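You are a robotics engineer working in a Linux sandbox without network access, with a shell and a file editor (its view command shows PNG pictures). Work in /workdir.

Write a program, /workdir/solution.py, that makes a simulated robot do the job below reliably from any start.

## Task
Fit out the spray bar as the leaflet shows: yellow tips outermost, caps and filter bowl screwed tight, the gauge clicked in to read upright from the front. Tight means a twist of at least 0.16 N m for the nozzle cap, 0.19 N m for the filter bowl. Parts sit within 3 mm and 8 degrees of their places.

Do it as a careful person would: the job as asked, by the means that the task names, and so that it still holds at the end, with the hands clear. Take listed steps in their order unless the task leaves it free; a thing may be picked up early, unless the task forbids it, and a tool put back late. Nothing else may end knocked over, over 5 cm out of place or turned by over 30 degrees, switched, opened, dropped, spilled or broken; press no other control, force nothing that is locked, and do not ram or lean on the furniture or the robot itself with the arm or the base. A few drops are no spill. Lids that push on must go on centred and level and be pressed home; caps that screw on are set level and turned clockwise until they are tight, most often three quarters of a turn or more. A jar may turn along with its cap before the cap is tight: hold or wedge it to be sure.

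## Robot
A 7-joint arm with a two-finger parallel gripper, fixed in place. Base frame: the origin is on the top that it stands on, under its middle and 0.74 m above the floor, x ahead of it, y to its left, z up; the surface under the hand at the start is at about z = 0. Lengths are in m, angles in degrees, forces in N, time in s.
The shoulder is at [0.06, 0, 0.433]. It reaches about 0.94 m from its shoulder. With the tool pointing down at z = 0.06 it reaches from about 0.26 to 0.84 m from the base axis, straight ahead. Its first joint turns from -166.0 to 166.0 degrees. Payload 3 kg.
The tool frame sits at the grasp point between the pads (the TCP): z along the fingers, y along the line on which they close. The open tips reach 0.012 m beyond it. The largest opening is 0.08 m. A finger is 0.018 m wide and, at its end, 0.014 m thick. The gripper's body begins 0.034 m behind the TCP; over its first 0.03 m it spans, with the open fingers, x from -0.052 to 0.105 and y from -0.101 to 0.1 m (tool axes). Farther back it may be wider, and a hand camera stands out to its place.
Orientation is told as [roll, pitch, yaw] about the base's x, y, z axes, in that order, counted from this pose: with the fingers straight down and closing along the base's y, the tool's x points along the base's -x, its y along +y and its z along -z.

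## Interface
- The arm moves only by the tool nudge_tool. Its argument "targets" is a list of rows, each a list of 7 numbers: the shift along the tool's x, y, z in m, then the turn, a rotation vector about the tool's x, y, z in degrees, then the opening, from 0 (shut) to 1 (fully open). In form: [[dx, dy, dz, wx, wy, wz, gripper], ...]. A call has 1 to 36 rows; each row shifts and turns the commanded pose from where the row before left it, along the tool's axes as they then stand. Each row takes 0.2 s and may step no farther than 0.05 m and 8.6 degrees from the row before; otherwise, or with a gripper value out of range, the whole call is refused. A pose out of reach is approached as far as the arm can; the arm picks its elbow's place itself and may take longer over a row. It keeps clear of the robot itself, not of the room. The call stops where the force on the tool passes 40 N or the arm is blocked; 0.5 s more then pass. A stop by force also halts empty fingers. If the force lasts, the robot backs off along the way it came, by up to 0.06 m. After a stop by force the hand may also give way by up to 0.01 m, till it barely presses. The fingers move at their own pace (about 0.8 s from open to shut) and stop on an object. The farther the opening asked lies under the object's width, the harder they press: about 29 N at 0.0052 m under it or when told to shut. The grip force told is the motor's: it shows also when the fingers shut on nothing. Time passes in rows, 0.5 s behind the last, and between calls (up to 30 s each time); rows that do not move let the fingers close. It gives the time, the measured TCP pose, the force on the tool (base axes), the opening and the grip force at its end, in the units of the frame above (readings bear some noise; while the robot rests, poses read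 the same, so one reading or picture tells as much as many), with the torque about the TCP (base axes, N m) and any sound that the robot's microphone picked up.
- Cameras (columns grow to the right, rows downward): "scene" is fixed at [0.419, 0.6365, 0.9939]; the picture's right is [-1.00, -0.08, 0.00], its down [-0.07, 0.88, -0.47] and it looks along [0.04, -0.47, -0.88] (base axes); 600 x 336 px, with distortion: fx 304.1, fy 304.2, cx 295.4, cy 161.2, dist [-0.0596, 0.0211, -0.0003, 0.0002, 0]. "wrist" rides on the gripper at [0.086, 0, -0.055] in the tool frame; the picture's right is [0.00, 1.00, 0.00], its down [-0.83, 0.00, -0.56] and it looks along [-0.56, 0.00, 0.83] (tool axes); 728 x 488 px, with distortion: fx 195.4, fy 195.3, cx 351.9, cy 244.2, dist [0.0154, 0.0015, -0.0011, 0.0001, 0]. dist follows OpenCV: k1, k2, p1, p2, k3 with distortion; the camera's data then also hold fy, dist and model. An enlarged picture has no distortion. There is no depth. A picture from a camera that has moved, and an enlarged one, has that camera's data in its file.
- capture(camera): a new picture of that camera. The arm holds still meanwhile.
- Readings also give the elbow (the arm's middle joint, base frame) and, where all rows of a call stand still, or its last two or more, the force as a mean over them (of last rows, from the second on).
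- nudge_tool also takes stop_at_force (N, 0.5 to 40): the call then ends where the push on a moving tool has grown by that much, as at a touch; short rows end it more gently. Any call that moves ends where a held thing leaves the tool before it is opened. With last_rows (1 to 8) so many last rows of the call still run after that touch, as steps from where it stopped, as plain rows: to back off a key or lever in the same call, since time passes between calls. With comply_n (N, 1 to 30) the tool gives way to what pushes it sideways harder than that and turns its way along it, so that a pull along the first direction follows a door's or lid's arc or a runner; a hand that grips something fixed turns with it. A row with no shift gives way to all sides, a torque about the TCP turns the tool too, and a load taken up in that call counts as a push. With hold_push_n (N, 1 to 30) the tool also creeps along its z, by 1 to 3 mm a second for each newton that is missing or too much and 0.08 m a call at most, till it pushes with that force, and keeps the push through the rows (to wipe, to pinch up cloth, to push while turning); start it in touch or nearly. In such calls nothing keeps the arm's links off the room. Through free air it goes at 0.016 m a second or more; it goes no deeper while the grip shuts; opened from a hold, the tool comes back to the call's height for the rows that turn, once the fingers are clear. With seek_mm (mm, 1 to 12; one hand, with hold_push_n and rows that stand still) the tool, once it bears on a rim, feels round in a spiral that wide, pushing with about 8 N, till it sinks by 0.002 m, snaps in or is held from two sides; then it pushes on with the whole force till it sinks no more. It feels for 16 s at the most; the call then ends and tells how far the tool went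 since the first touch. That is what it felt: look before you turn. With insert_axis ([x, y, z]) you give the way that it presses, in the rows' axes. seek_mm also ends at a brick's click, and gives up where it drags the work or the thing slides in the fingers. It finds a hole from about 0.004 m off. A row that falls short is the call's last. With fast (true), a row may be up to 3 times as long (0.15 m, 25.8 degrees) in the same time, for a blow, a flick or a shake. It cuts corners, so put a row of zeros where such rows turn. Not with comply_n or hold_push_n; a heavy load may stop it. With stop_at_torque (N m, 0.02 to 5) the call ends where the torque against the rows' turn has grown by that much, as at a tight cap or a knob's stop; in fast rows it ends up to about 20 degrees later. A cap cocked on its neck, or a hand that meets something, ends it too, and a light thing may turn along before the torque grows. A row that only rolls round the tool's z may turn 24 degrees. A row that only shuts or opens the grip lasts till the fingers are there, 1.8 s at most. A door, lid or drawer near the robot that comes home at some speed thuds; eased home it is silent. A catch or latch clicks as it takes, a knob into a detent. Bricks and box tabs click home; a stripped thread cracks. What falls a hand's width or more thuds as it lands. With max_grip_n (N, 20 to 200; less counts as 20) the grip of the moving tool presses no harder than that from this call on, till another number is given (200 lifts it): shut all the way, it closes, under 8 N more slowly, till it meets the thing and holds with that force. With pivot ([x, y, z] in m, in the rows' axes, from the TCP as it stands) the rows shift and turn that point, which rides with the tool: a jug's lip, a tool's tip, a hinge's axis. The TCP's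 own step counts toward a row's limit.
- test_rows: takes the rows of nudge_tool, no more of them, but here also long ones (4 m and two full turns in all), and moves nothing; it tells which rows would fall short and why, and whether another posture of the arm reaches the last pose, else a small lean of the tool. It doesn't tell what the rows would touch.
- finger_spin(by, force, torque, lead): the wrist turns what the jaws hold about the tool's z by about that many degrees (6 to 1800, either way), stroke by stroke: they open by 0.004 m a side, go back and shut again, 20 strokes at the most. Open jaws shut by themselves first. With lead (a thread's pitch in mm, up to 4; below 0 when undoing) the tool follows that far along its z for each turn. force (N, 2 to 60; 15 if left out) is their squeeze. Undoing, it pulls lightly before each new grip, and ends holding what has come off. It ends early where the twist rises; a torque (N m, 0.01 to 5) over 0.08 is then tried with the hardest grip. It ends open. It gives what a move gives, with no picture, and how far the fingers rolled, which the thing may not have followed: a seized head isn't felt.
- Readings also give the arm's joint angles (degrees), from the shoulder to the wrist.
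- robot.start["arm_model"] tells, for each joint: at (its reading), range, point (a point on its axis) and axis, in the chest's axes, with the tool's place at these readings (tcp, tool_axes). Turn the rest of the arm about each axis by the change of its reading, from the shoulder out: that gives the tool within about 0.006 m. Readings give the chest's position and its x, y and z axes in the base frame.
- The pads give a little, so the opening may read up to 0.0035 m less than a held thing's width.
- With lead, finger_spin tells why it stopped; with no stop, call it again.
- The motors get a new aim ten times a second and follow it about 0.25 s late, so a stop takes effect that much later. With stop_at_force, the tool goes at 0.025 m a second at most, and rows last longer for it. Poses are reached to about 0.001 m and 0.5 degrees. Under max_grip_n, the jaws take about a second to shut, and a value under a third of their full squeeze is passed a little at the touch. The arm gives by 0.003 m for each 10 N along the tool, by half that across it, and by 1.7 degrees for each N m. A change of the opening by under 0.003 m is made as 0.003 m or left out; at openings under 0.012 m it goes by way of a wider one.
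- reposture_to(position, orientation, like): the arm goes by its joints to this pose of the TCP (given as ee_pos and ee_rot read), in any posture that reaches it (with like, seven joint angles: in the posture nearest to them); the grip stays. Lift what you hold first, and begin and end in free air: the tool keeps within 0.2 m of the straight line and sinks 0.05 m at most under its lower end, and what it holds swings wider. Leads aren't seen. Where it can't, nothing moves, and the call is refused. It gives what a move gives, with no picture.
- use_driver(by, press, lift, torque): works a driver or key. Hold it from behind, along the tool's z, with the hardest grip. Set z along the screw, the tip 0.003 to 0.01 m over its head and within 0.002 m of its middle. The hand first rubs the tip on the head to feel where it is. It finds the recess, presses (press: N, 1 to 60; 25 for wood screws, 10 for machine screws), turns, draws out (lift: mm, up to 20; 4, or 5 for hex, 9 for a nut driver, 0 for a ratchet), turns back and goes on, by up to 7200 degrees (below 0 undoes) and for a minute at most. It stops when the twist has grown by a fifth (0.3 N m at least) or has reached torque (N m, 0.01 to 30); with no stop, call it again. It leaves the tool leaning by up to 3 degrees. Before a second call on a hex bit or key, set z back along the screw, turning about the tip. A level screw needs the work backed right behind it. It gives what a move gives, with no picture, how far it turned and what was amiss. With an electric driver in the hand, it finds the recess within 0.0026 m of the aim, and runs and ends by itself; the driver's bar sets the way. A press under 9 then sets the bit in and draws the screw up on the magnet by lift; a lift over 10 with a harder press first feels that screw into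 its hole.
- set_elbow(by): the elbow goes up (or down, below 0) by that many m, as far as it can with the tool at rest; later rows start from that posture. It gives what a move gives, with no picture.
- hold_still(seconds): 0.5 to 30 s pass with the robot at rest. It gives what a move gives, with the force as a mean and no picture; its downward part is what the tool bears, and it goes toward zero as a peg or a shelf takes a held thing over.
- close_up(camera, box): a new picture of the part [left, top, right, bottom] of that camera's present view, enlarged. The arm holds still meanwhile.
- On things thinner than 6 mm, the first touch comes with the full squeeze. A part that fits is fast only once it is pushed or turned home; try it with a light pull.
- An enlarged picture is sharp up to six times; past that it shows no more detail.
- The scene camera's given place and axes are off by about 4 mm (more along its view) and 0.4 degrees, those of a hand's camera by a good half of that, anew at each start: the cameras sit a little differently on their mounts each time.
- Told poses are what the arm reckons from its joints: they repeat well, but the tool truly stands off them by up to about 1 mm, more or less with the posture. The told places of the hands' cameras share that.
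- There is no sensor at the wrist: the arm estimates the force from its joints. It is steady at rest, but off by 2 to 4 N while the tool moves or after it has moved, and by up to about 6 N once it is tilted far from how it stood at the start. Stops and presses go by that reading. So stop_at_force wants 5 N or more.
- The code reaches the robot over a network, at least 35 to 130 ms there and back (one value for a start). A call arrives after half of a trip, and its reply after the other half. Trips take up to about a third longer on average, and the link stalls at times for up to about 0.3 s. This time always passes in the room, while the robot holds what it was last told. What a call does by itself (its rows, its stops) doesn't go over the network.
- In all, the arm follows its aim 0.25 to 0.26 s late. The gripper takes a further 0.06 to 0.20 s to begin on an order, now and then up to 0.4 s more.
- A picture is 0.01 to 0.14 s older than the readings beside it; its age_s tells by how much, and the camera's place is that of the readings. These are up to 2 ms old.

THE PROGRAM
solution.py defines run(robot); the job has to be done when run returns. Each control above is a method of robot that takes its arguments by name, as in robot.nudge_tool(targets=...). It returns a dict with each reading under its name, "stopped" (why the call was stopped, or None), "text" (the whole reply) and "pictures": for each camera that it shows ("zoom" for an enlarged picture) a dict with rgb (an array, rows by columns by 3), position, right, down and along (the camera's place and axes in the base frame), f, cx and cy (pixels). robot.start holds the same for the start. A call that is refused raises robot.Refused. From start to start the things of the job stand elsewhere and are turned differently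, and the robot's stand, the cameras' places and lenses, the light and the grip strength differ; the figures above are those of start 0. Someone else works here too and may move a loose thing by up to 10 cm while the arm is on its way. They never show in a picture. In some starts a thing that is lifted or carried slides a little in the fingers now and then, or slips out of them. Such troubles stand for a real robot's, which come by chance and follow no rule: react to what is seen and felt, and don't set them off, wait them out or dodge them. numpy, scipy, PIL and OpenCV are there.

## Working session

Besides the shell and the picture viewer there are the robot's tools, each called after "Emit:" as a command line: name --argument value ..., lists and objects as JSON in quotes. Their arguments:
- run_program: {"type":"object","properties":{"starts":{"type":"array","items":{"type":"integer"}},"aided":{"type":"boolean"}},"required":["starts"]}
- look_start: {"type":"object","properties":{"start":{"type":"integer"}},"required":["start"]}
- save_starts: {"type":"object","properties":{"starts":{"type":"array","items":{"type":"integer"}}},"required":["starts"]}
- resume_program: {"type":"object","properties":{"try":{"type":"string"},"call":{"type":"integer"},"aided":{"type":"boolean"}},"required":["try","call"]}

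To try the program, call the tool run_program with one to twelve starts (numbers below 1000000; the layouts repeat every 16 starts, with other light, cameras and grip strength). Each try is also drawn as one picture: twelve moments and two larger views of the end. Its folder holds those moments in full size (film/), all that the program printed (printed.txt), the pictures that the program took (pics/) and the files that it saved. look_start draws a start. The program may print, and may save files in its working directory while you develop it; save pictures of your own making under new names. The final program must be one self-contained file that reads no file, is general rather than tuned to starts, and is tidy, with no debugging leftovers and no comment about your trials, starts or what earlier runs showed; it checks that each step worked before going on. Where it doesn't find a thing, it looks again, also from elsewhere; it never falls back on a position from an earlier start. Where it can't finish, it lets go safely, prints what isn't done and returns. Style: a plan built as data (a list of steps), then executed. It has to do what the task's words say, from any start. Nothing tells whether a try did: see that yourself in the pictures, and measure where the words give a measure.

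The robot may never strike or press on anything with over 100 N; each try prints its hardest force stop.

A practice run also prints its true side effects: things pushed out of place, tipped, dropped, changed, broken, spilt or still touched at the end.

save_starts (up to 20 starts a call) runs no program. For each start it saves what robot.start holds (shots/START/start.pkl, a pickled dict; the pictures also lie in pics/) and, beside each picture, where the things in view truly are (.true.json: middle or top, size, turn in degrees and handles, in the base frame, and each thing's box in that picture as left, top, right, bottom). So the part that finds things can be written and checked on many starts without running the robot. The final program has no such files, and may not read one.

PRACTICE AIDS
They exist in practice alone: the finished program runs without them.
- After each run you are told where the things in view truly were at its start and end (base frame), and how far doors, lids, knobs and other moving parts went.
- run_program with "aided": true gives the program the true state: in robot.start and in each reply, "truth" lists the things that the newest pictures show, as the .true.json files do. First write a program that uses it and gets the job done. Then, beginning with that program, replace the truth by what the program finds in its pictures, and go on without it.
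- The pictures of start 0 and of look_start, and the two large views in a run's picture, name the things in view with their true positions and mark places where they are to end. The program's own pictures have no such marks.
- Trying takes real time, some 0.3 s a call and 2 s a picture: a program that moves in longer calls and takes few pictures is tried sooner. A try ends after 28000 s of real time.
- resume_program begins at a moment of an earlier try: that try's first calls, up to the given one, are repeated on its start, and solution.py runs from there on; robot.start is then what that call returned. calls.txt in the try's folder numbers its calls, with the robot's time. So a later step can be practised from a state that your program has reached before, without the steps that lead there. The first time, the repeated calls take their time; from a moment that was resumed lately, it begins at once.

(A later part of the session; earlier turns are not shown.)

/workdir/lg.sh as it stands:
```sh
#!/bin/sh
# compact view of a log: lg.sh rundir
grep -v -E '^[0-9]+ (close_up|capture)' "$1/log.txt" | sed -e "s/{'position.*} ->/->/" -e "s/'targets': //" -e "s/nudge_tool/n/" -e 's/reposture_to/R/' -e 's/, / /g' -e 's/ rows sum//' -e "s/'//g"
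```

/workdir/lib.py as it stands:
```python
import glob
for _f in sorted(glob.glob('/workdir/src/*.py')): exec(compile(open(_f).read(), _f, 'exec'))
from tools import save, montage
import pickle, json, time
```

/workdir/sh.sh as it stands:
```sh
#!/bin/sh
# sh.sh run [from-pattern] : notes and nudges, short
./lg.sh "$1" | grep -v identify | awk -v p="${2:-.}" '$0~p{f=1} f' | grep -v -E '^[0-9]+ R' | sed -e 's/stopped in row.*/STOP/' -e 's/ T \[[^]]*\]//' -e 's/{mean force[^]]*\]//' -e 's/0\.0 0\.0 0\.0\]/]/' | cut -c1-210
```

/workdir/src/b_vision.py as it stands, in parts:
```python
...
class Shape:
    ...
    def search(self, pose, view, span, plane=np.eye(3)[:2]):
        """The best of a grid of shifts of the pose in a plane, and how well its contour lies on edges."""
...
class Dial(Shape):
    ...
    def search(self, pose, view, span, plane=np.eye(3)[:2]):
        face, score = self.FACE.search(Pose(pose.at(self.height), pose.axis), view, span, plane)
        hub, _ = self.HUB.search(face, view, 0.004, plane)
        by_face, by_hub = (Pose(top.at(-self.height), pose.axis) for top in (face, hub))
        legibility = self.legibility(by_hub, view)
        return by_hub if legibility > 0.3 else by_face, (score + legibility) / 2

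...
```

```bash
cd /workdir && ./sh.sh runs/030_start5 'fit .seal port 2' | sed -n '1,/fit (seal port 3/p' | cut -c1-220; ./sh.sh runs/030_start7 'fit .seal port 3' | sed -n '1,/fit (seal port 4/p' | cut -c1-220; for r in 3 5 6 7; do grep -E 'locate SdarkP\[[^]]* 82\.0\]' runs/030_start$r/log.txt | sed 's/.*->//' ; done
```

```text
  # > fit (seal port 2)
  # > search (seal)
  # choose (seal port 2) -> (sealP[624.0 223.1 14.8] Way(at [624.0 223.1 24.8] h20 l-0 hov[0.0 0.0 57.0] c0.37 q[22.0 44.0 -0.0 110.0 -0.0 25.0 2.0])) 5.3s
  # > take (sealP[624.0 223.1 14.8] Way(at [624.0 223.1 24.8] h20 l-0 hov[0.0 0.0 57.0] c0.37 q[22.0 44.0 -0.0 110.0 -0.0 25.0 2.0]))
343 n {1 [0.0 0.0 0.0 ] g 32.0} -> 535.9 [0.3351 -0.0952 0.1281] [0.1 0.3 -19.9] F [0.5 1.5 -1.1] gap 0.032 0.0   } 
  # notice 0 3 1 2 3 1 1 1
  # locate SdarkP[624.0 223.1 14.8]->(P[623.8 221.7 14.6] 1) TRUE seal d[-0.8 0.3 0.4] tilt 0 yaw -135.0
350 n {1 [0.7 -1.3 0.2 ] g 32.0} -> 544.4 [0.6237 0.2213 0.0818] [0.1 -0.1 19.9] F [1.2 1.3 -0.5] gap 0.032 0.1    
351 n {5 [0.0 0.0 47.2 ] g 32.0 stop_at_force: 10} -> 546.9 [0.6238 0.2216 0.0347] [0.1 -0.1 19.9] F [0.7 -0.5 -0.7] gap 0.032 0.0    
352 n {3 [0.0 0.0 10.0 ] g 32.0 stop_at_force: 10} -> 548.1 [0.6236 0.2213 0.0246] [0.1 -0.1 19.9] F [1.0 0.6 -0.4] gap 0.032 0.0    
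  # locate SdarkP[623.8 221.7 14.6]->(P[624.1 221.7 15.4] 0.948) TRUE seal d[-1.1 0.3 -0.4] tilt 0 yaw -135.0
355 n {1 [0.0 0.0 0.0 ] g 19.5} -> 551.0 [0.6237 0.2213 0.0247] [0.1 -0.1 19.9] F [1.0 0.6 -0.4] gap 0.0207 4.4   } 
356 n {3 [0.0 0.0 -10.2 ] g 19.5 stop_at_force: 18} -> 552.2 [0.6237 0.2211 0.0353] [0.1 -0.1 19.9] F [0.9 0.4 -2.1] gap 0.0207 5.3    
357 n {1 [0.0 0.0 0.0 ] g 19.5} -> 553.0 [0.6238 0.2212 0.0352] [0.1 -0.1 19.9] F [0.9 0.5 -2.1] gap 0.0207 4.8   } 
358 n {3 [0.0 0.0 -47.2 ] g 19.5} -> 554.2 [0.6238 0.2217 0.0821] [0.1 -0.1 19.9] F [1.3 0.9 -0.4] gap 0.0207 4.6    
  # measure_load like 1.00 d[0.1 -0.6 -0.3] P[-3.3 -0.0 10.0]ax[0.019 -0.0 -1.0] lean -1.1 tilt 1.2 TRUE seal d[-3.1 -1.8 2.0] tilt 6 yaw -136.0
  # way_to_socket (port 2) -> Way(at [418.8 -1.9 92.1] h0 l-1 hov[5.0 0.0 27.0] c0.01 q[-0.0 18.0 -0.0 159.0 -0.0 4.0 -0.0]) 
  # > put (port 2 Way(at [418.8 -1.9 92.1] h0 l-1 hov[5.0 0.0 27.0] c0.01 q[-0.0 18.0 -0.0 159.0 -0.0 4.0 -0.0]))
  # measure_load like 0.94 d[0.3 -0.5 -0.2] P[-3.3 -0.0 10.0]ax[0.019 -0.0 -1.0] lean -1.1 tilt 0.2 TRUE seal d[-3.1 -0.1 2.0] tilt 5 yaw -156.0
  # locate SredP[421.9 -1.9 50.0]->(P[422.7 -1.9 50.2] 1) TRUE strainer d[0.3 -0.1 0.3] tilt 0 yaw 29.0
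367 n {2 [4.0 0.0 12.1 ] g 19.5} -> 562.7 [0.4194 -0.0018 0.1073] [-0.2 1.0 -0.1] F [0.3 0.6 -0.3] gap 0.0207 5.0    
368 n {4 [-0.2 0.0 12.0 ] g 19.5 stop_at_force: 7.0} -> 564.1 [0.4203 -0.0014 0.0961] [-0.2 1.0 0.0] F [0.6 0.0 1.9] gap 0.0207 4.4    
369 n {6 [-0.1 0.0 7.1 -0.2 0.1 -0.0] g 19.5 stop_at_force: 7.0} -> 565.4 [0.4197 -0.0017 0.0943] [-0.2 1.1 -0.1] F [0.1 0.5 0.5] gap 0.0204 3.9 STOP
  # seat (F[419.6 -1.9 92.1] h0.0) -> True 
370 n {1 [0.0 0.0 0.0 ] g 32.0} -> 566.4 [0.4198 -0.0017 0.0943] [-0.2 1.1 -0.1] F [0.3 0.6 -0.1] gap 0.0325 0.1   } 
371 n {2 [0.2 -0.0 -12.8 ] g 32.0} -> 567.5 [0.4198 -0.0014 0.1069] [-0.2 1.1 -0.1] F [0.7 0.5 -1.9] gap 0.0325 0.0    
372 n {1 [-4.8 -0.0 -12.1 ] g 32.0} -> 568.3 [0.4246 -0.0022 0.1196] [-0.2 1.1 -0.1] F [1.2 1.0 -1.5] gap 0.0325 0.0    
  # locate SdarkP[422.7 -1.9 82.0]->(P[422.6 -2.0 82.2]ax[0.019 0.004 1.0] 0.532) TRUE seal d[-2.7 -0.0 3.3] tilt 47 yaw -154.0
  # > fit (seal port 3)
  # > fit (seal port 3)
  # > search (seal)
  # choose (seal port 3) -> (sealP[286.6 643.6 14.1] Way(at [286.8 644.1 25.4] h70 l-10 hov[0.0 0.0 58.0] c0.51 q[71.0 58.0 0.0 79.0 0.0 52.0 1.0])) 6.5s
  # > take (sealP[286.6 643.6 14.1] Way(at [286.8 644.1 25.4] h70 l-10 hov[0.0 0.0 58.0] c0.51 q[71.0 58.0 0.0 79.0 0.0 52.0 1.0]))
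371 n {1 [0.0 0.0 0.0 ] g 32.0} -> 533.4 [0.3014 0.2987 0.1177] [0.1 0.0 50.1] F [1.4 0.3 -1.2] gap 0.0316 0.1   } 
  # notice 0 2 1 2 3 1 1 1
  # locate SdarkP[286.6 643.6 14.1]->(P[285.4 644.0 15.0] 1) TRUE seal d[-1.4 -2.0 -0.0] tilt 0 yaw -90.0
378 n {1 [0.1 1.2 -1.0 ] g 32.0} -> 540.8 [0.2858 0.645 0.0843] [0.2 10.1 70.0] F [0.8 1.4 0.0] gap 0.0316 0.1    
379 n {5 [-8.3 0.0 47.2 ] g 32.0 stop_at_force: 10} -> 543.3 [0.2857 0.6447 0.0364] [0.2 10.2 70.0] F [-0.2 0.0 0.1] gap 0.0316 0.0    
380 n {3 [-1.7 0.0 9.8 ] g 32.0 stop_at_force: 10} -> 544.7 [0.286 0.6449 0.0268] [0.2 10.1 70.0] F [-0.3 0.4 0.1] gap 0.0316 0.0    
  # locate SdarkP[285.4 644.0 15.0]->(P[285.2 644.0 15.9] 1) TRUE seal d[-1.2 -2.0 -0.9] tilt 0 yaw -90.0
383 n {1 [0.0 0.0 0.0 ] g 19.5} -> 546.9 [0.2859 0.6448 0.0266] [0.2 10.1 70.0] F [-0.3 0.3 -0.1] gap 0.0204 2.7   } 
384 n {2 [1.6 0.0 -8.9 ] g 19.5 stop_at_force: 18} -> 547.9 [0.2858 0.6449 0.035] [0.2 10.1 70.0] F [0.5 0.6 -1.7] gap 0.0204 2.6    
385 n {1 [0.0 0.0 0.0 ] g 19.5} -> 548.6 [0.2858 0.645 0.0349] [0.2 10.1 70.0] F [0.6 0.6 -1.7] gap 0.0204 2.6   } 
386 n {3 [8.3 0.0 -47.2 ] g 19.5} -> 549.8 [0.2859 0.6448 0.0835] [0.2 10.1 70.0] F [-0.1 0.0 0.0] gap 0.0204 2.6    
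  # measure_load like 0.92 d[-0.9 0.1 -0.4] P[-0.5 -0.0 11.3]ax[0.177 0.0 -0.984] lean -10.2 tilt 0.2 TRUE seal d[-1.3 -0.5 -0.1] tilt 0 yaw -90.0
  # way_to_socket (port 3) -> Way(at [302.7 234.4 93.2] h40 l-10 hov[8.0 6.0 27.0] c0.03 q[42.0 17.0 1.0 156.0 1.0 17.0 3.0]) 
  # > put (port 3 Way(at [302.7 234.4 93.2] h40 l-10 hov[8.0 6.0 27.0] c0.03 q[42.0 17.0 1.0 156.0 1.0 17.0 3.0]))
  # measure_load like 0.97 d[-0.5 0.0 -0.5] P[-0.5 -0.0 11.3]ax[0.177 0.0 -0.984] lean -10.2 tilt 0.1 TRUE seal d[-1.0 -1.0 -0.1] tilt 0 yaw -120.0
  # locate SredP[301.5 233.4 50.0]->(P[301.2 234.0 50.4] 1) TRUE strainer d[-1.2 -1.0 0.1] tilt 0 yaw 103.0
395 n {2 [7.6 0.7 13.6 ] g 19.5} -> 558.8 [0.303 0.2351 0.1079] [0.1 10.3 40.2] F [1.4 0.0 -0.2] gap 0.0204 2.7    
396 n {4 [-2.1 -0.0 11.8 ] g 19.5 stop_at_force: 7.0} -> 560.2 [0.3024 0.2345 0.0953] [0.1 10.3 40.2] F [-0.3 0.2 0.3] gap 0.0204 2.7    
397 n {6 [-1.1 -0.0 6.0 ] g 19.5 stop_at_force: 7.0} -> 562.2 [0.3024 0.2352 0.0914] [0.1 10.4 40.1] F [-1.3 0.3 1.0] gap 0.0203 7.8 STOP
  # seat (F[302.4 235.0 93.2] h40.0) -> True 
398 n {1 [0.0 0.0 0.0 ] g 32.0} -> 563.0 [0.3024 0.2351 0.0912] [0.1 10.4 40.1] F [-1.3 0.3 1.1] gap 0.0322 0.0   } 
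399 n {3 [3.0 0.0 -16.5 ] g 32.0} -> 564.2 [0.3025 0.235 0.1078] [0.1 10.4 40.1] F [1.3 1.1 1.5] gap 0.0322 0.0    
400 n {1 [-7.7 0.0 -13.6 ] g 32.0} -> 564.9 [0.3096 0.241 0.1207] [0.1 10.4 40.2] F [1.0 0.3 -0.7] gap 0.0322 0.0    
  # locate SdarkP[301.2 234.0 82.0]->(P[300.1 233.2 83.0]ax[0.004 0.011 1.0] 0.973) TRUE seal d[-1.2 -0.3 -4.5] tilt 0 yaw -127.0
  # > fit (seal port 4)
(P[462.9, -298.6, 82.3]ax[-0.006, -0.002, 1.0] 0.929) TRUE seal d[0.1, -0.4, -3.8] tilt 0 yaw 170.0
(P[396.5, -299.2, 83.6]ax[0.026, 0.028, 0.999] 0.944) TRUE seal d[0.3, -1.9, -5.1] tilt 0 yaw 158.0
(P[332.2, -298.5, 82.7]ax[-0.003, 0.03, 1.0] 0.93) TRUE seal d[-0.2, -1.7, -4.2] tilt 0 yaw 148.0
(P[268.7, -298.5, 82.3]ax[-0.004, 0.024, 1.0] 0.985) TRUE seal d[-0.7, -0.7, -3.8] tilt 0 yaw 139.0
(P[468.0, 44.0, 82.8]ax[-0.018, 0.001, 1.0] 0.952) TRUE seal d[0.1, 0.0, -4.3] tilt 0 yaw -134.0
(P[422.6, -2.0, 82.2]ax[0.019, 0.004, 1.0] 0.532) TRUE seal d[-2.7, -0.0, 3.3] tilt 47 yaw -154.0
(P[375.8, -47.7, 82.9]ax[0.014, -0.006, 1.0] 0.959) TRUE seal d[0.1, 0.8, -4.4] tilt 0 yaw -166.0
(P[329.4, -93.5, 84.0]ax[0.004, -0.003, 1.0] 0.979) TRUE seal d[1.6, -0.4, -5.5] tilt 0 yaw -176.0
(P[468.2, 43.7, 83.1]ax[-0.026, 0.004, 1.0] 0.919) TRUE seal d[0.9, 0.3, -4.6] tilt 0 yaw -146.0
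(P[421.9, -2.3, 82.9]ax[-0.024, 0.004, 1.0] 0.915) TRUE seal d[0.2, 0.2, -4.4] tilt 0 yaw -156.0
(P[375.7, -47.9, 83.1]ax[0.018, 0.003, 1.0] 0.966) TRUE seal d[0.2, -0.1, -4.6] tilt 0 yaw -165.0
(P[329.4, -94.1, 84.5]ax[-0.005, 0.005, 1.0] 0.997) TRUE seal d[1.6, 0.1, -6.0] tilt 0 yaw -177.0
(P[301.0, 363.0, 83.6]ax[-0.028, 0.017, 0.999] 0.948) TRUE seal d[0.1, -0.1, -5.0] tilt 0 yaw -97.0
(P[300.7, 298.0, 83.2]ax[-0.014, -0.013, 1.0] 0.944) TRUE seal d[-0.6, -0.9, -4.7] tilt 0 yaw -110.0
(P[300.1, 233.2, 83.0]ax[0.004, 0.011, 1.0] 0.973) TRUE seal d[-1.2, -0.3, -4.5] tilt 0 yaw -127.0
(P[300.5, 168.7, 83.4] 0.976) TRUE seal d[-0.5, 0.3, -4.9] tilt 0 yaw -80.0
```

```bash
cd /workdir && cat t29.py; ./sh.sh runs/030_start7 'fit .blue tip port 3' | sed -n '1,/set_down/p' | cut -c1-200
```

```text
"""replays measure_load with Shape.follow on saved views"""
from vw import *
import lib
from t28 import truth,R
K={'strainer':STRAINER,'seal':SEAL,'cap':CAP,'element':ELEMENT,'bowl':BOWL,'gauge':GAUGE}
def cases(runs):
  for run in runs:
    D=load(run); ref=None; first=False
    for d in D:
        if 'pic' not in d: continue
        tool=Frame(**d['tool'])
        if d['name']=='look_closely':
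            t=truth(d,d['point']); first=bool(t and np.linalg.norm(d['point']-tool.origin)<.03)
            if first: ref=tool.inner(t['centre'])
        if d['name']=='measure_load' and first:
            first=False; t=truth(d,d['point']); fits=[f for f in D if f.get('fit')==d['call']]
            if not t or not fits: continue
            n=t['name'].split(); kind=K.get(n[-1]) or (YELLOW_TIP if 'yellow' in n else BLUE_TIP)
            yield run,d,kind,Pose(**fits[0]['start']),(tool.inner(t['centre'])-ref),t['tilt']
if __name__=='__main__':
  E={}
  for run,d,kind,exp,moved,tilt in cases(sys.argv[1:]):
    v=mkview(d); p=kind.held.follow(exp,v,kind.play); h=kind.shape.height/2
    got=(p.at(h)-exp.at(h))@v.tool.axes; err=(got-moved)[::2]*1e3; tl=angle_between(p.axis,UP)
    E.setdefault(kind.name,[]).append((*err,tl-tilt,kind.held.likeness(p,v)))
    if p is not exp: print(run[5:],d['call'],kind.name,'moved',R(moved[::2]*1e3),'tilt',tilt,'got',R(got[::2]*1e3),R(tl),'like',R(E[kind.name][-1][3],2))
  for k,e in E.items(): e=np.array(e); print(k,len(e),'rms',R(np.sqrt((e[:,:3]**2).mean(0))),'max',R(np.abs(e[:,:3]).max(0)),'like min',R(e[:,3].min(),2))
  # > fit (blue tip port 3)
  # > search (blue tip)
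  # choose (blue tip port 3) -> (blue tipP[283.1 49.4 -0.2] Way(at [283.1 48.2 19.6] h270 l-20 hov[0.0 0.0 72.0] c1.88 q[32.0 20.0 -16.0 165.0 111.0 26.0 -5.0])) 6.2s
  # > take (blue tipP[283.1 49.4 -0.2] Way(at [283.1 48.2 19.6] h270 l-20 hov[0.0 0.0 72.0] c1.88 q[32.0 20.0 -16.0 165.0 111.0 26.0 -5.0]))
468 n {1 [0.0 0.0 0.0 ] g 32.0} -> 651.9 [0.3087 0.3064 0.1279] [-0.1 10.2 49.8] F [-0.6 0.6 1.6] gap 0.0318 0.1   } 
  # notice 0 0 1 1 3 1 1 1
  # locate SblueP[283.1 49.4 -0.2]->(P[281.2 48.7 -0.2] 1) TRUE tip d[0.8 1.3 0.2] tilt 0 yaw -71.0
475 n {1 [-0.7 -1.8 -0.2 ] g 32.0} -> 659.7 [0.2814 0.0478 0.0912] [-0.1 20.2 -90.2] F [0.1 -0.4 2.1] gap 0.0318 0.0    
476 n {7 [-23.3 0.0 64.0 ] g 32.0 stop_at_force: 10} -> 663.0 [0.2812 0.0476 0.0237] [-0.1 20.2 -90.2] F [1.2 -0.5 2.3] gap 0.0318 0.0    
477 n {1 [-1.4 0.0 3.8 ] g 32.0 stop_at_force: 10} -> 663.8 [0.2816 0.0474 0.02] [-0.1 20.2 -90.2] F [-1.2 1.6 2.8] gap 0.0318 0.1    
  # locate SblueP[281.2 48.7 -0.2]->(P[281.3 48.4 0.4] 1) TRUE tip d[0.7 1.6 -0.4] tilt 0 yaw -71.0
480 n {1 [0.0 0.0 0.0 ] g 0.0} -> 666.0 [0.2814 0.0474 0.0202] [-0.1 20.2 -90.2] F [-1.1 1.6 2.9] gap 0.0146 27.4   } 
481 n {1 [1.4 0.0 -3.8 ] g 0.0 stop_at_force: 18} -> 666.8 [0.2812 0.0475 0.0236] [-0.1 20.2 -90.2] F [-0.3 -0.1 1.0] gap 0.0146 26.9    
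482 n {1 [0.0 0.0 0.0 ] g 0.0} -> 667.6 [0.2812 0.0475 0.0235] [-0.1 20.2 -90.2] F [-0.5 -0.1 1.0] gap 0.0146 27.7   } 
483 n {4 [23.3 0.0 -64.0 ] g 0.0} -> 669.0 [0.281 0.0471 0.0915] [-0.1 20.1 -90.2] F [0.9 0.1 0.4] gap 0.0146 27.2    
  # measure_load like 1.00 d[-0.6 -1.0 -0.4] P[-3.9 0.0 17.8]ax[0.386 0.0 -0.923] lean -22.7 tilt 2.5 TRUE tip d[-0.3 -1.2 -2.2] tilt 0 yaw -71.0
  # way_to_socket (port 3) -> Way(at [304.1 235.5 103.9] h40 l-23 hov[11.0 10.0 23.0] c0.04 q[43.0 19.0 1.0 147.0 2.0 37.0 2.0]) 
  # > put (port 3 Way(at [304.1 235.5 103.9] h40 l-23 hov[11.0 10.0 23.0] c0.04 q[43.0 19.0 1.0 147.0 2.0 37.0 2.0]))
  # measure_load like 1.00 d[-0.4 0.1 -0.3] P[-3.9 0.0 17.8]ax[0.386 0.0 -0.923] lean -22.7 tilt 0.2 TRUE tip d[-0.1 0.7 -2.8] tilt 3 yaw 59.0
  # locate SredP[301.5 233.4 50.0]->(P[300.8 233.5 49.5] 0.755) TRUE strainer d[-0.8 -0.5 1.0] tilt 0 yaw 96.0
492 n {3 [9.7 0.6 17.1 ] g 0.0} -> 678.5 [0.3029 0.2356 0.1148] [-0.1 22.8 40.1] F [1.9 -0.5 1.0] gap 0.0146 26.9    
493 n {3 [-3.1 -0.0 7.4 ] g 0.0 stop_at_force: 7.0} -> 679.7 [0.303 0.2355 0.1068] [-0.1 22.8 40.0] F [0.8 -0.7 2.1] gap 0.0146 26.9    
494 n {6 [-2.4 -0.0 5.6 ] g 0.0 stop_at_force: 7.0} -> 681.1 [0.3034 0.2359 0.1067] [-0.2 22.7 40.0] F [0.5 -1.2 2.6] gap 0.0146 26.6 STOP
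  # seat (F[303.3 235.6 103.9] h40.0) -> False 
495 n {2 [3.2 -0.0 -7.6 ] g 0.0 stop_at_force: 18} -> 682.1 [0.303 0.2356 0.1143] [-0.2 22.8 40.0] F [-1.3 -0.8 0.9] gap 0.0146 26.7    
496 n {1 [0.0 0.0 0.0 ] g 0.0} -> 682.9 [0.303 0.2356 0.1142] [-0.2 22.8 40.0] F [-1.3 -0.8 1.0] gap 0.0146 27.1   } 
497 n {1 [-9.2 -0.1 -16.9 ] g 0.0} -> 683.6 [0.3148 0.2454 0.1267] [-0.2 22.8 40.0] F [-0.3 -0.8 0.1] gap 0.0146 27.5    
  # !! TROUBLE in put the blue tip does not go into place
  # > recover ()
498 hold_still {seconds: 2.0} -> 686.2 [0.315 0.2453 0.1268] [-0.2 22.8 40.0] F [-0.2 -0.8 0.1] gap 0.0146 27.3   } 
  # way_to_socket (port 3) -> Way(at [302.7 236.5 103.9] h70 l-23 hov[5.0 14.0 23.0] c0.16 q[55.0 19.0 -7.0 148.0 -11.0 35.0 -12.0]) 
  # > put (port 3 Way(at [302.7 236.5 103.9] h70 l-23 hov[5.0 14.0 23.0] c0.16 q[55.0 19.0 -7.0 148.0 -11.0 35.0 -12.0]))
  # measure_load like 1.00 d[-0.6 0.3 -0.4] P[-3.9 0.0 17.8]ax[0.386 0.0 -0.923] lean -22.7 tilt 0.1 TRUE tip d[-0.9 0.6 -2.6] tilt 3 yaw 89.0
  # locate SredP[301.5 233.4 50.0]->(P[301.2 234.4 49.7] 0.794) TRUE strainer d[-1.2 -0.4 0.8] tilt 0 yaw 96.0
504 n {3 [8.4 0.7 16.5 ] g 0.0} -> 691.3 [0.3022 0.2383 0.1149] [-0.1 22.7 69.9] F [-0.5 0.5 -1.7] gap 0.0146 27.1    
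505 n {3 [-3.1 0.0 7.4 ] g 0.0 stop_at_force: 7.0} -> 692.6 [0.3022 0.2376 0.1103] [-0.1 22.6 69.8] F [-0.6 -1.1 0.7] gap 0.0146 27.2 STOP
506 n {8 [-3.6 0.0 8.7 -0.0 0.1 -0.2] g 0.0 stop_at_force: 7.0} -> 694.6 [0.3025 0.2374 0.1064] [-0.1 22.7 69.8] F [0.3 -1.6 0.8] gap 0.0146 26.8 STOP
507 n {5 [-2.1 0.0 5.1 -0.0 -0.0 -0.2] g 0.0 stop_at_force: 7.0} -> 695.8 [0.3025 0.2374 0.1064] [-0.1 22.7 69.8] F [0.8 0.1 1.9] gap 0.0146 27.3 STOP
  # seat (F[302.3 237.5 103.9] h70.0) -> False 
508 n {2 [3.3 -0.0 -7.9 ] g 0.0 stop_at_force: 18} -> 696.8 [0.3026 0.2373 0.1142] [-0.1 22.6 69.8] F [0.7 -1.4 0.9] gap 0.0146 27.4    
509 n {1 [0.0 0.0 0.0 ] g 0.0} -> 697.6 [0.3023 0.2375 0.115] [-0.1 22.6 69.8] F [-0.6 -0.9 0.4] gap 0.0146 26.8   } 
510 n {1 [-9.2 0.0 -16.9 ] g 0.0} -> 698.4 [0.3077 0.2523 0.1267] [-0.1 22.7 69.8] F [1.1 0.6 0.1] gap 0.0146 27.2    
  # !! TROUBLE in put the blue tip does not go into place
  # > recover ()
511 hold_still {seconds: 2.0} -> 700.9 [0.3077 0.2521 0.1266] [-0.1 22.6 69.8] F [1.0 0.6 0.1] gap 0.0146 27.2   } 
  # way_to_socket (port 3) -> Way(at [304.8 234.0 103.9] h10 l-23 hov[15.0 3.0 23.0] c0.21 q[30.0 18.0 9.0 149.0 14.0 33.0 15.0]) 
  # > put (port 3 Way(at [304.8 234.0 103.9] h10 l-23 hov[15.0 3.0 23.0] c0.21 q[30.0 18.0 9.0 149.0 14.0 33.0 15.0]))
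  # measure_load like 1.00 d[-0.5 -0.0 -0.2] P[-3.9 0.0 17.8]ax[0.386 0.0 -0.923] lean -22.7 tilt 0.1 TRUE tip d[-0.2 0.1 -3.0] tilt 2 yaw 29.0
  # locate SredP[301.5 233.4 50.0]->(P[301.9 233.4 49.7] 0.784) TRUE strainer d[-1.9 0.6 0.8] tilt 0 yaw 97.0
518 n {3 [8.9 -0.0 16.7 ] g 0.0} -> 707.1 [0.3049 0.2343 0.1145] [0.0 22.6 10.1] F [-1.0 0.6 1.2] gap 0.0146 27.3    
519 n {3 [-3.1 -0.0 7.4 ] g 0.0 stop_at_force: 7.0} -> 708.2 [0.3045 0.2343 0.1068] [0.0 22.6 10.1] F [-0.2 -0.4 2.1] gap 0.0146 26.8    
520 n {6 [-2.4 -0.0 5.6 ] g 0.0 stop_at_force: 7.0} -> 709.6 [0.3048 0.2344 0.1064] [0.0 22.6 10.1] F [1.5 0.5 2.9] gap 0.0146 26.8 STOP
  # seat (F[305.1 234.0 103.9] h10.0) -> False 
521 n {2 [3.3 0.0 -7.9 ] g 0.0 stop_at_force: 18} -> 710.6 [0.3049 0.2346 0.1146] [0.0 22.6 10.1] F [1.1 -0.5 1.2] gap 0.0146 26.6    
522 n {1 [0.0 0.0 0.0 ] g 0.0} -> 711.4 [0.3049 0.2345 0.1145] [0.0 22.6 10.1] F [1.1 -0.5 1.2] gap 0.0146 26.5   } 
523 n {1 [-9.2 -0.0 -16.8 ] g 0.0} -> 712.1 [0.3195 0.2366 0.127] [0.0 22.6 10.1] F [0.8 -0.2 1.4] gap 0.0146 27.1    
  # !! TROUBLE in put the blue tip does not go into place
  # > recover ()
524 hold_still {seconds: 2.0} -> 714.7 [0.3194 0.2366 0.1268] [0.0 22.6 10.1] F [0.8 -0.1 1.4] gap 0.0146 27.3   } 
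  # way_to_socket (port 3) -> None 
  # > set_down ()
```

```bash
cd /workdir && grep -c "left the tool" runs/*/log.txt | grep -v ':0'; grep -h -B3 -A3 "left the tool" runs/02*/log.txt | cut -c1-260 | head -30; python - <<'EOF'
import re,glob,collections,numpy as np
S=collections.defaultdict(list)
for f in glob.glob('runs/030_start*/log.txt')+['runs/028_start1/log.txt','runs/023_start0/log.txt']:
    L=[l for l in open(f) if l.startswith('  #')]
    kind=None; seen=False
    for l in L:
        m=re.search(r'> fit \((.*?) (port|neck|coupler)',l)
        if m: kind=m.group(1)
        if l.startswith('  # seat') and 'True' in l: seen=True
        elif seen and l.startswith('  # locate'):
            seen=False
            m=re.search(r'P\[([^\]]*)\].*?->\(P\[([^\]]*)\](?:ax\[([^\]]*)\])? ([\d.]+)\)',l)
            a,b=[np.array([float(x) for x in re.split(r'[ ,]+',m.group(k))]) for k in (1,2)]
            ax=np.array([float(x) for x in re.split(r'[ ,]+',m.group(3))]) if m.group(3) else np.array([0,0,1.])
            S[kind].append((float(m.group(4)),np.hypot(*(b-a)[:2]),(b-a)[2],np.degrees(np.arcsin(np.hypot(*ax[:2])))))
for k,v in S.items():
    v=np.array(v); print(k,len(v),'like',np.sort(v[:,0])[:4].round(2),'xy max',v[:,1].max().round(1),'z',v[:,2].min().round(1),v[:,2].max().round(1),'tilt',v[:,3].max().round(1))
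EOF
```

```text
runs/020_start0/log.txt:3
runs/027_start1/log.txt:2
runs/028_start1/log.txt:2
243 nudge_tool {'targets': '1 rows sum [-0.1, 0.3, 0.6, 0.0, 0.0, 0.0] g 57.8', 'stop_at_force': 10} -> 291.8 [0.3028, 0.3241, 0.0448] [-0.2, -0.1, 50.0] F [-1.0, 3.5, 2.1] T [-0.31, -0.11, 0.0] gap 0.058 0.0    
244 nudge_tool {'targets': '1 rows sum [0.0, 0.0, 0.0, 0.0, 0.0, 0.0] g 0.0'} -> 293.7 [0.3029, 0.3238, 0.045] [-0.2, -0.1, 50.0] F [-1.1, 3.4, 1.8] T [-0.34, -0.14, 0.0] gap 0.0424 28.9   {'mean force': [-1.0, 3.31, 1.67]} 
245 nudge_tool {'targets': '1 rows sum [0.0, 0.0, -2.5, 0.0, 0.0, 0.0] g 0.0'} -> 294.5 [0.3028, 0.3235, 0.0474] [-0.2, -0.1, 50.0] F [-0.5, 3.6, 1.1] T [-0.33, -0.05, 0.01] gap 0.0424 28.7    
246 nudge_tool {'targets': '4 rows sum [0.0, 0.0, -68.2, 0.0, 0.0, 0.0] g 0.0'} -> 295.8 [0.303, 0.3235, 0.1157] [0.2, -0.1, 49.9] F [-2.5, 1.6, 0.2] T [-0.12, -0.21, 0.05] gap 0.0315 0.0 stopped in row 4: the held thing left the tool; the commanded pose is no
  # !! TROUBLE in take the arm was stopped (stopped in row 4: the held thing left the tool; the commanded pose is now the measured one)
  # > recover (the arm was stopped (stopped in row 4: the held thing left the tool; the commanded pose is now the measured one))
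  # way_to_socket (neck) -> Way(at [523.4, 97.7, 90.5] h10 l0 hov[30.0, 5.0, 69.0] c0.03 q[12.0, 23.0, -0.0, 136.0, -0.0, 21.0, 2.0]) 
  # > put (neck Way(at [523.4, 97.7, 90.5] h10 l0 hov[30.0, 5.0, 69.0] c0.03 q[12.0, 23.0, -0.0, 136.0, -0.0, 21.0, 2.0]))
247 reposture_to {'position': [0.498, 0.209, 0.175], 'orientation': [-0.024, -0.567, 23.31], 'like': [25.186, 18.178, 0.234, 140.227, -0.325, 21.022, 2.43]} -> 297.7 [0.4985, 0.208, 0.1745] [0.3, -0.7, 23.3] F [-3.4, 1.8, -0.2] T [-0.09, -0.27, -0.01] gap 0.0 
--
  # way_to_socket (port 4) -> None 
  # > set_down ()
  # > lower (Way(at [697.2, -164.0, 40.4] h308 l-13 hov[-22.0, -40.0, 72.0] c0.42 q[-55.0, 54.0, 34.0, 102.0, 14.0, 33.0, 4.0]) [0.7, -0.16, 0.0])
376 reposture_to {'position': [0.725, -0.439, 0.232], 'orientation': [32.78, 10.998, -175.089], 'like': [-14.591, 51.115, -22.39, 84.755, -15.833, 21.101, -193.229]} -> 531.1 [0.7277, -0.4403, 0.2192] [33.2, 11.6, -174.7] F [0.4, 1.0, 1.6] T [-0.13, -0.02, -0.
  # !! TROUBLE in lower the arm did not arrive (the held thing left the tool; the commanded pose is now the measured one)
  # > recover ()
377 hold_still {'seconds': 2.0} -> 533.7 [0.7269, -0.4401, 0.2167] [33.0, 11.4, -174.8] F [0.4, 0.3, 1.0] T [-0.17, 0.01, 0.06] gap 0.0 32.6   {'mean force': [0.21, 0.35, 0.91]} 
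  # > look_at ([0.727, -0.44, 0.217] 0.22)
--
  # measure_load like 0.89 d[0.6, 0.5, 0.0] P[1.5, -0.0, 18.8]ax[-0.172, -0.0, -0.985] lean 9.9 tilt 0.2 TRUE tip d[-0.8, -2.5, 0.6] tilt 0 yaw -152.0
  # way_to_socket (port 2) -> Way(at [395.5, -298.7, 104.8] h320 l10 hov[0.0, 0.0, 23.0] c0.01 q[-43.0, 24.0, 1.0, 150.0, 0.0, -4.0, -2.0]) 
  # > put (port 2 Way(at [395.5, -298.7, 104.8] h320 l10 hov[0.0, 0.0, 23.0] c0.01 q[-43.0, 24.0, 1.0, 150.0, 0.0, -4.0, -2.0]))
510 reposture_to {'position': [0.3, -0.359, 0.155], 'orientation': [-4.073, 0.078, -0.335], 'like': [-61.189, 16.441, 2.587, 150.546, -17.064, 10.031, -41.69]} -> 691.6 [0.2525, -0.3523, 0.1362] [-2.8, -1.8, 13.7] F [0.9, 0.7, 0.4] T [-0.23, 0.11, -0.02] gap 0
  # !! TROUBLE in put the arm did not arrive (the held thing left the tool; the commanded pose is now the measured one)
  # > recover ()
511 hold_still {'seconds': 2.0} -> 694.2 [0.2516, -0.3528, 0.1353] [-2.8, -1.8, 13.8] F [1.3, 1.6, 0.7] T [-0.22, 0.1, 0.03] gap 0.0 32.8   {'mean force': [1.09, 1.62, 0.66]} 
  # > look_at ([0.252, -0.353, 0.135] 0.22)
strainer 30 like [1. 1. 1. 1.] xy max 1.3 z -0.9 1.2 tilt 1.3
seal 29 like [0.53 0.91 0.92 0.92] xy max 1.7 z -0.2 2.5 tilt 2.2
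yellow tip 14 like [0.96 1.   1.   1.  ] xy max 1.6 z 0.0 2.6 tilt 1.3
cap 26 like [0.65 0.7  0.73 0.74] xy max 2.8 z -0.2 1.4 tilt 3.0
blue tip 14 like [1. 1. 1. 1.] xy max 1.3 z 0.1 1.8 tilt 1.6
filter element 6 like [1. 1. 1. 1.] xy max 1.6 z -1.0 0.3 tilt 2.7
filter bowl 6 like [0.87 0.88 0.89 0.9 ] xy max 1.3 z 1.0 2.3 tilt 0.8
gauge 6 like [1. 1. 1. 1.] xy max 1.7 z 0.6 1.3 tilt 1.2
```

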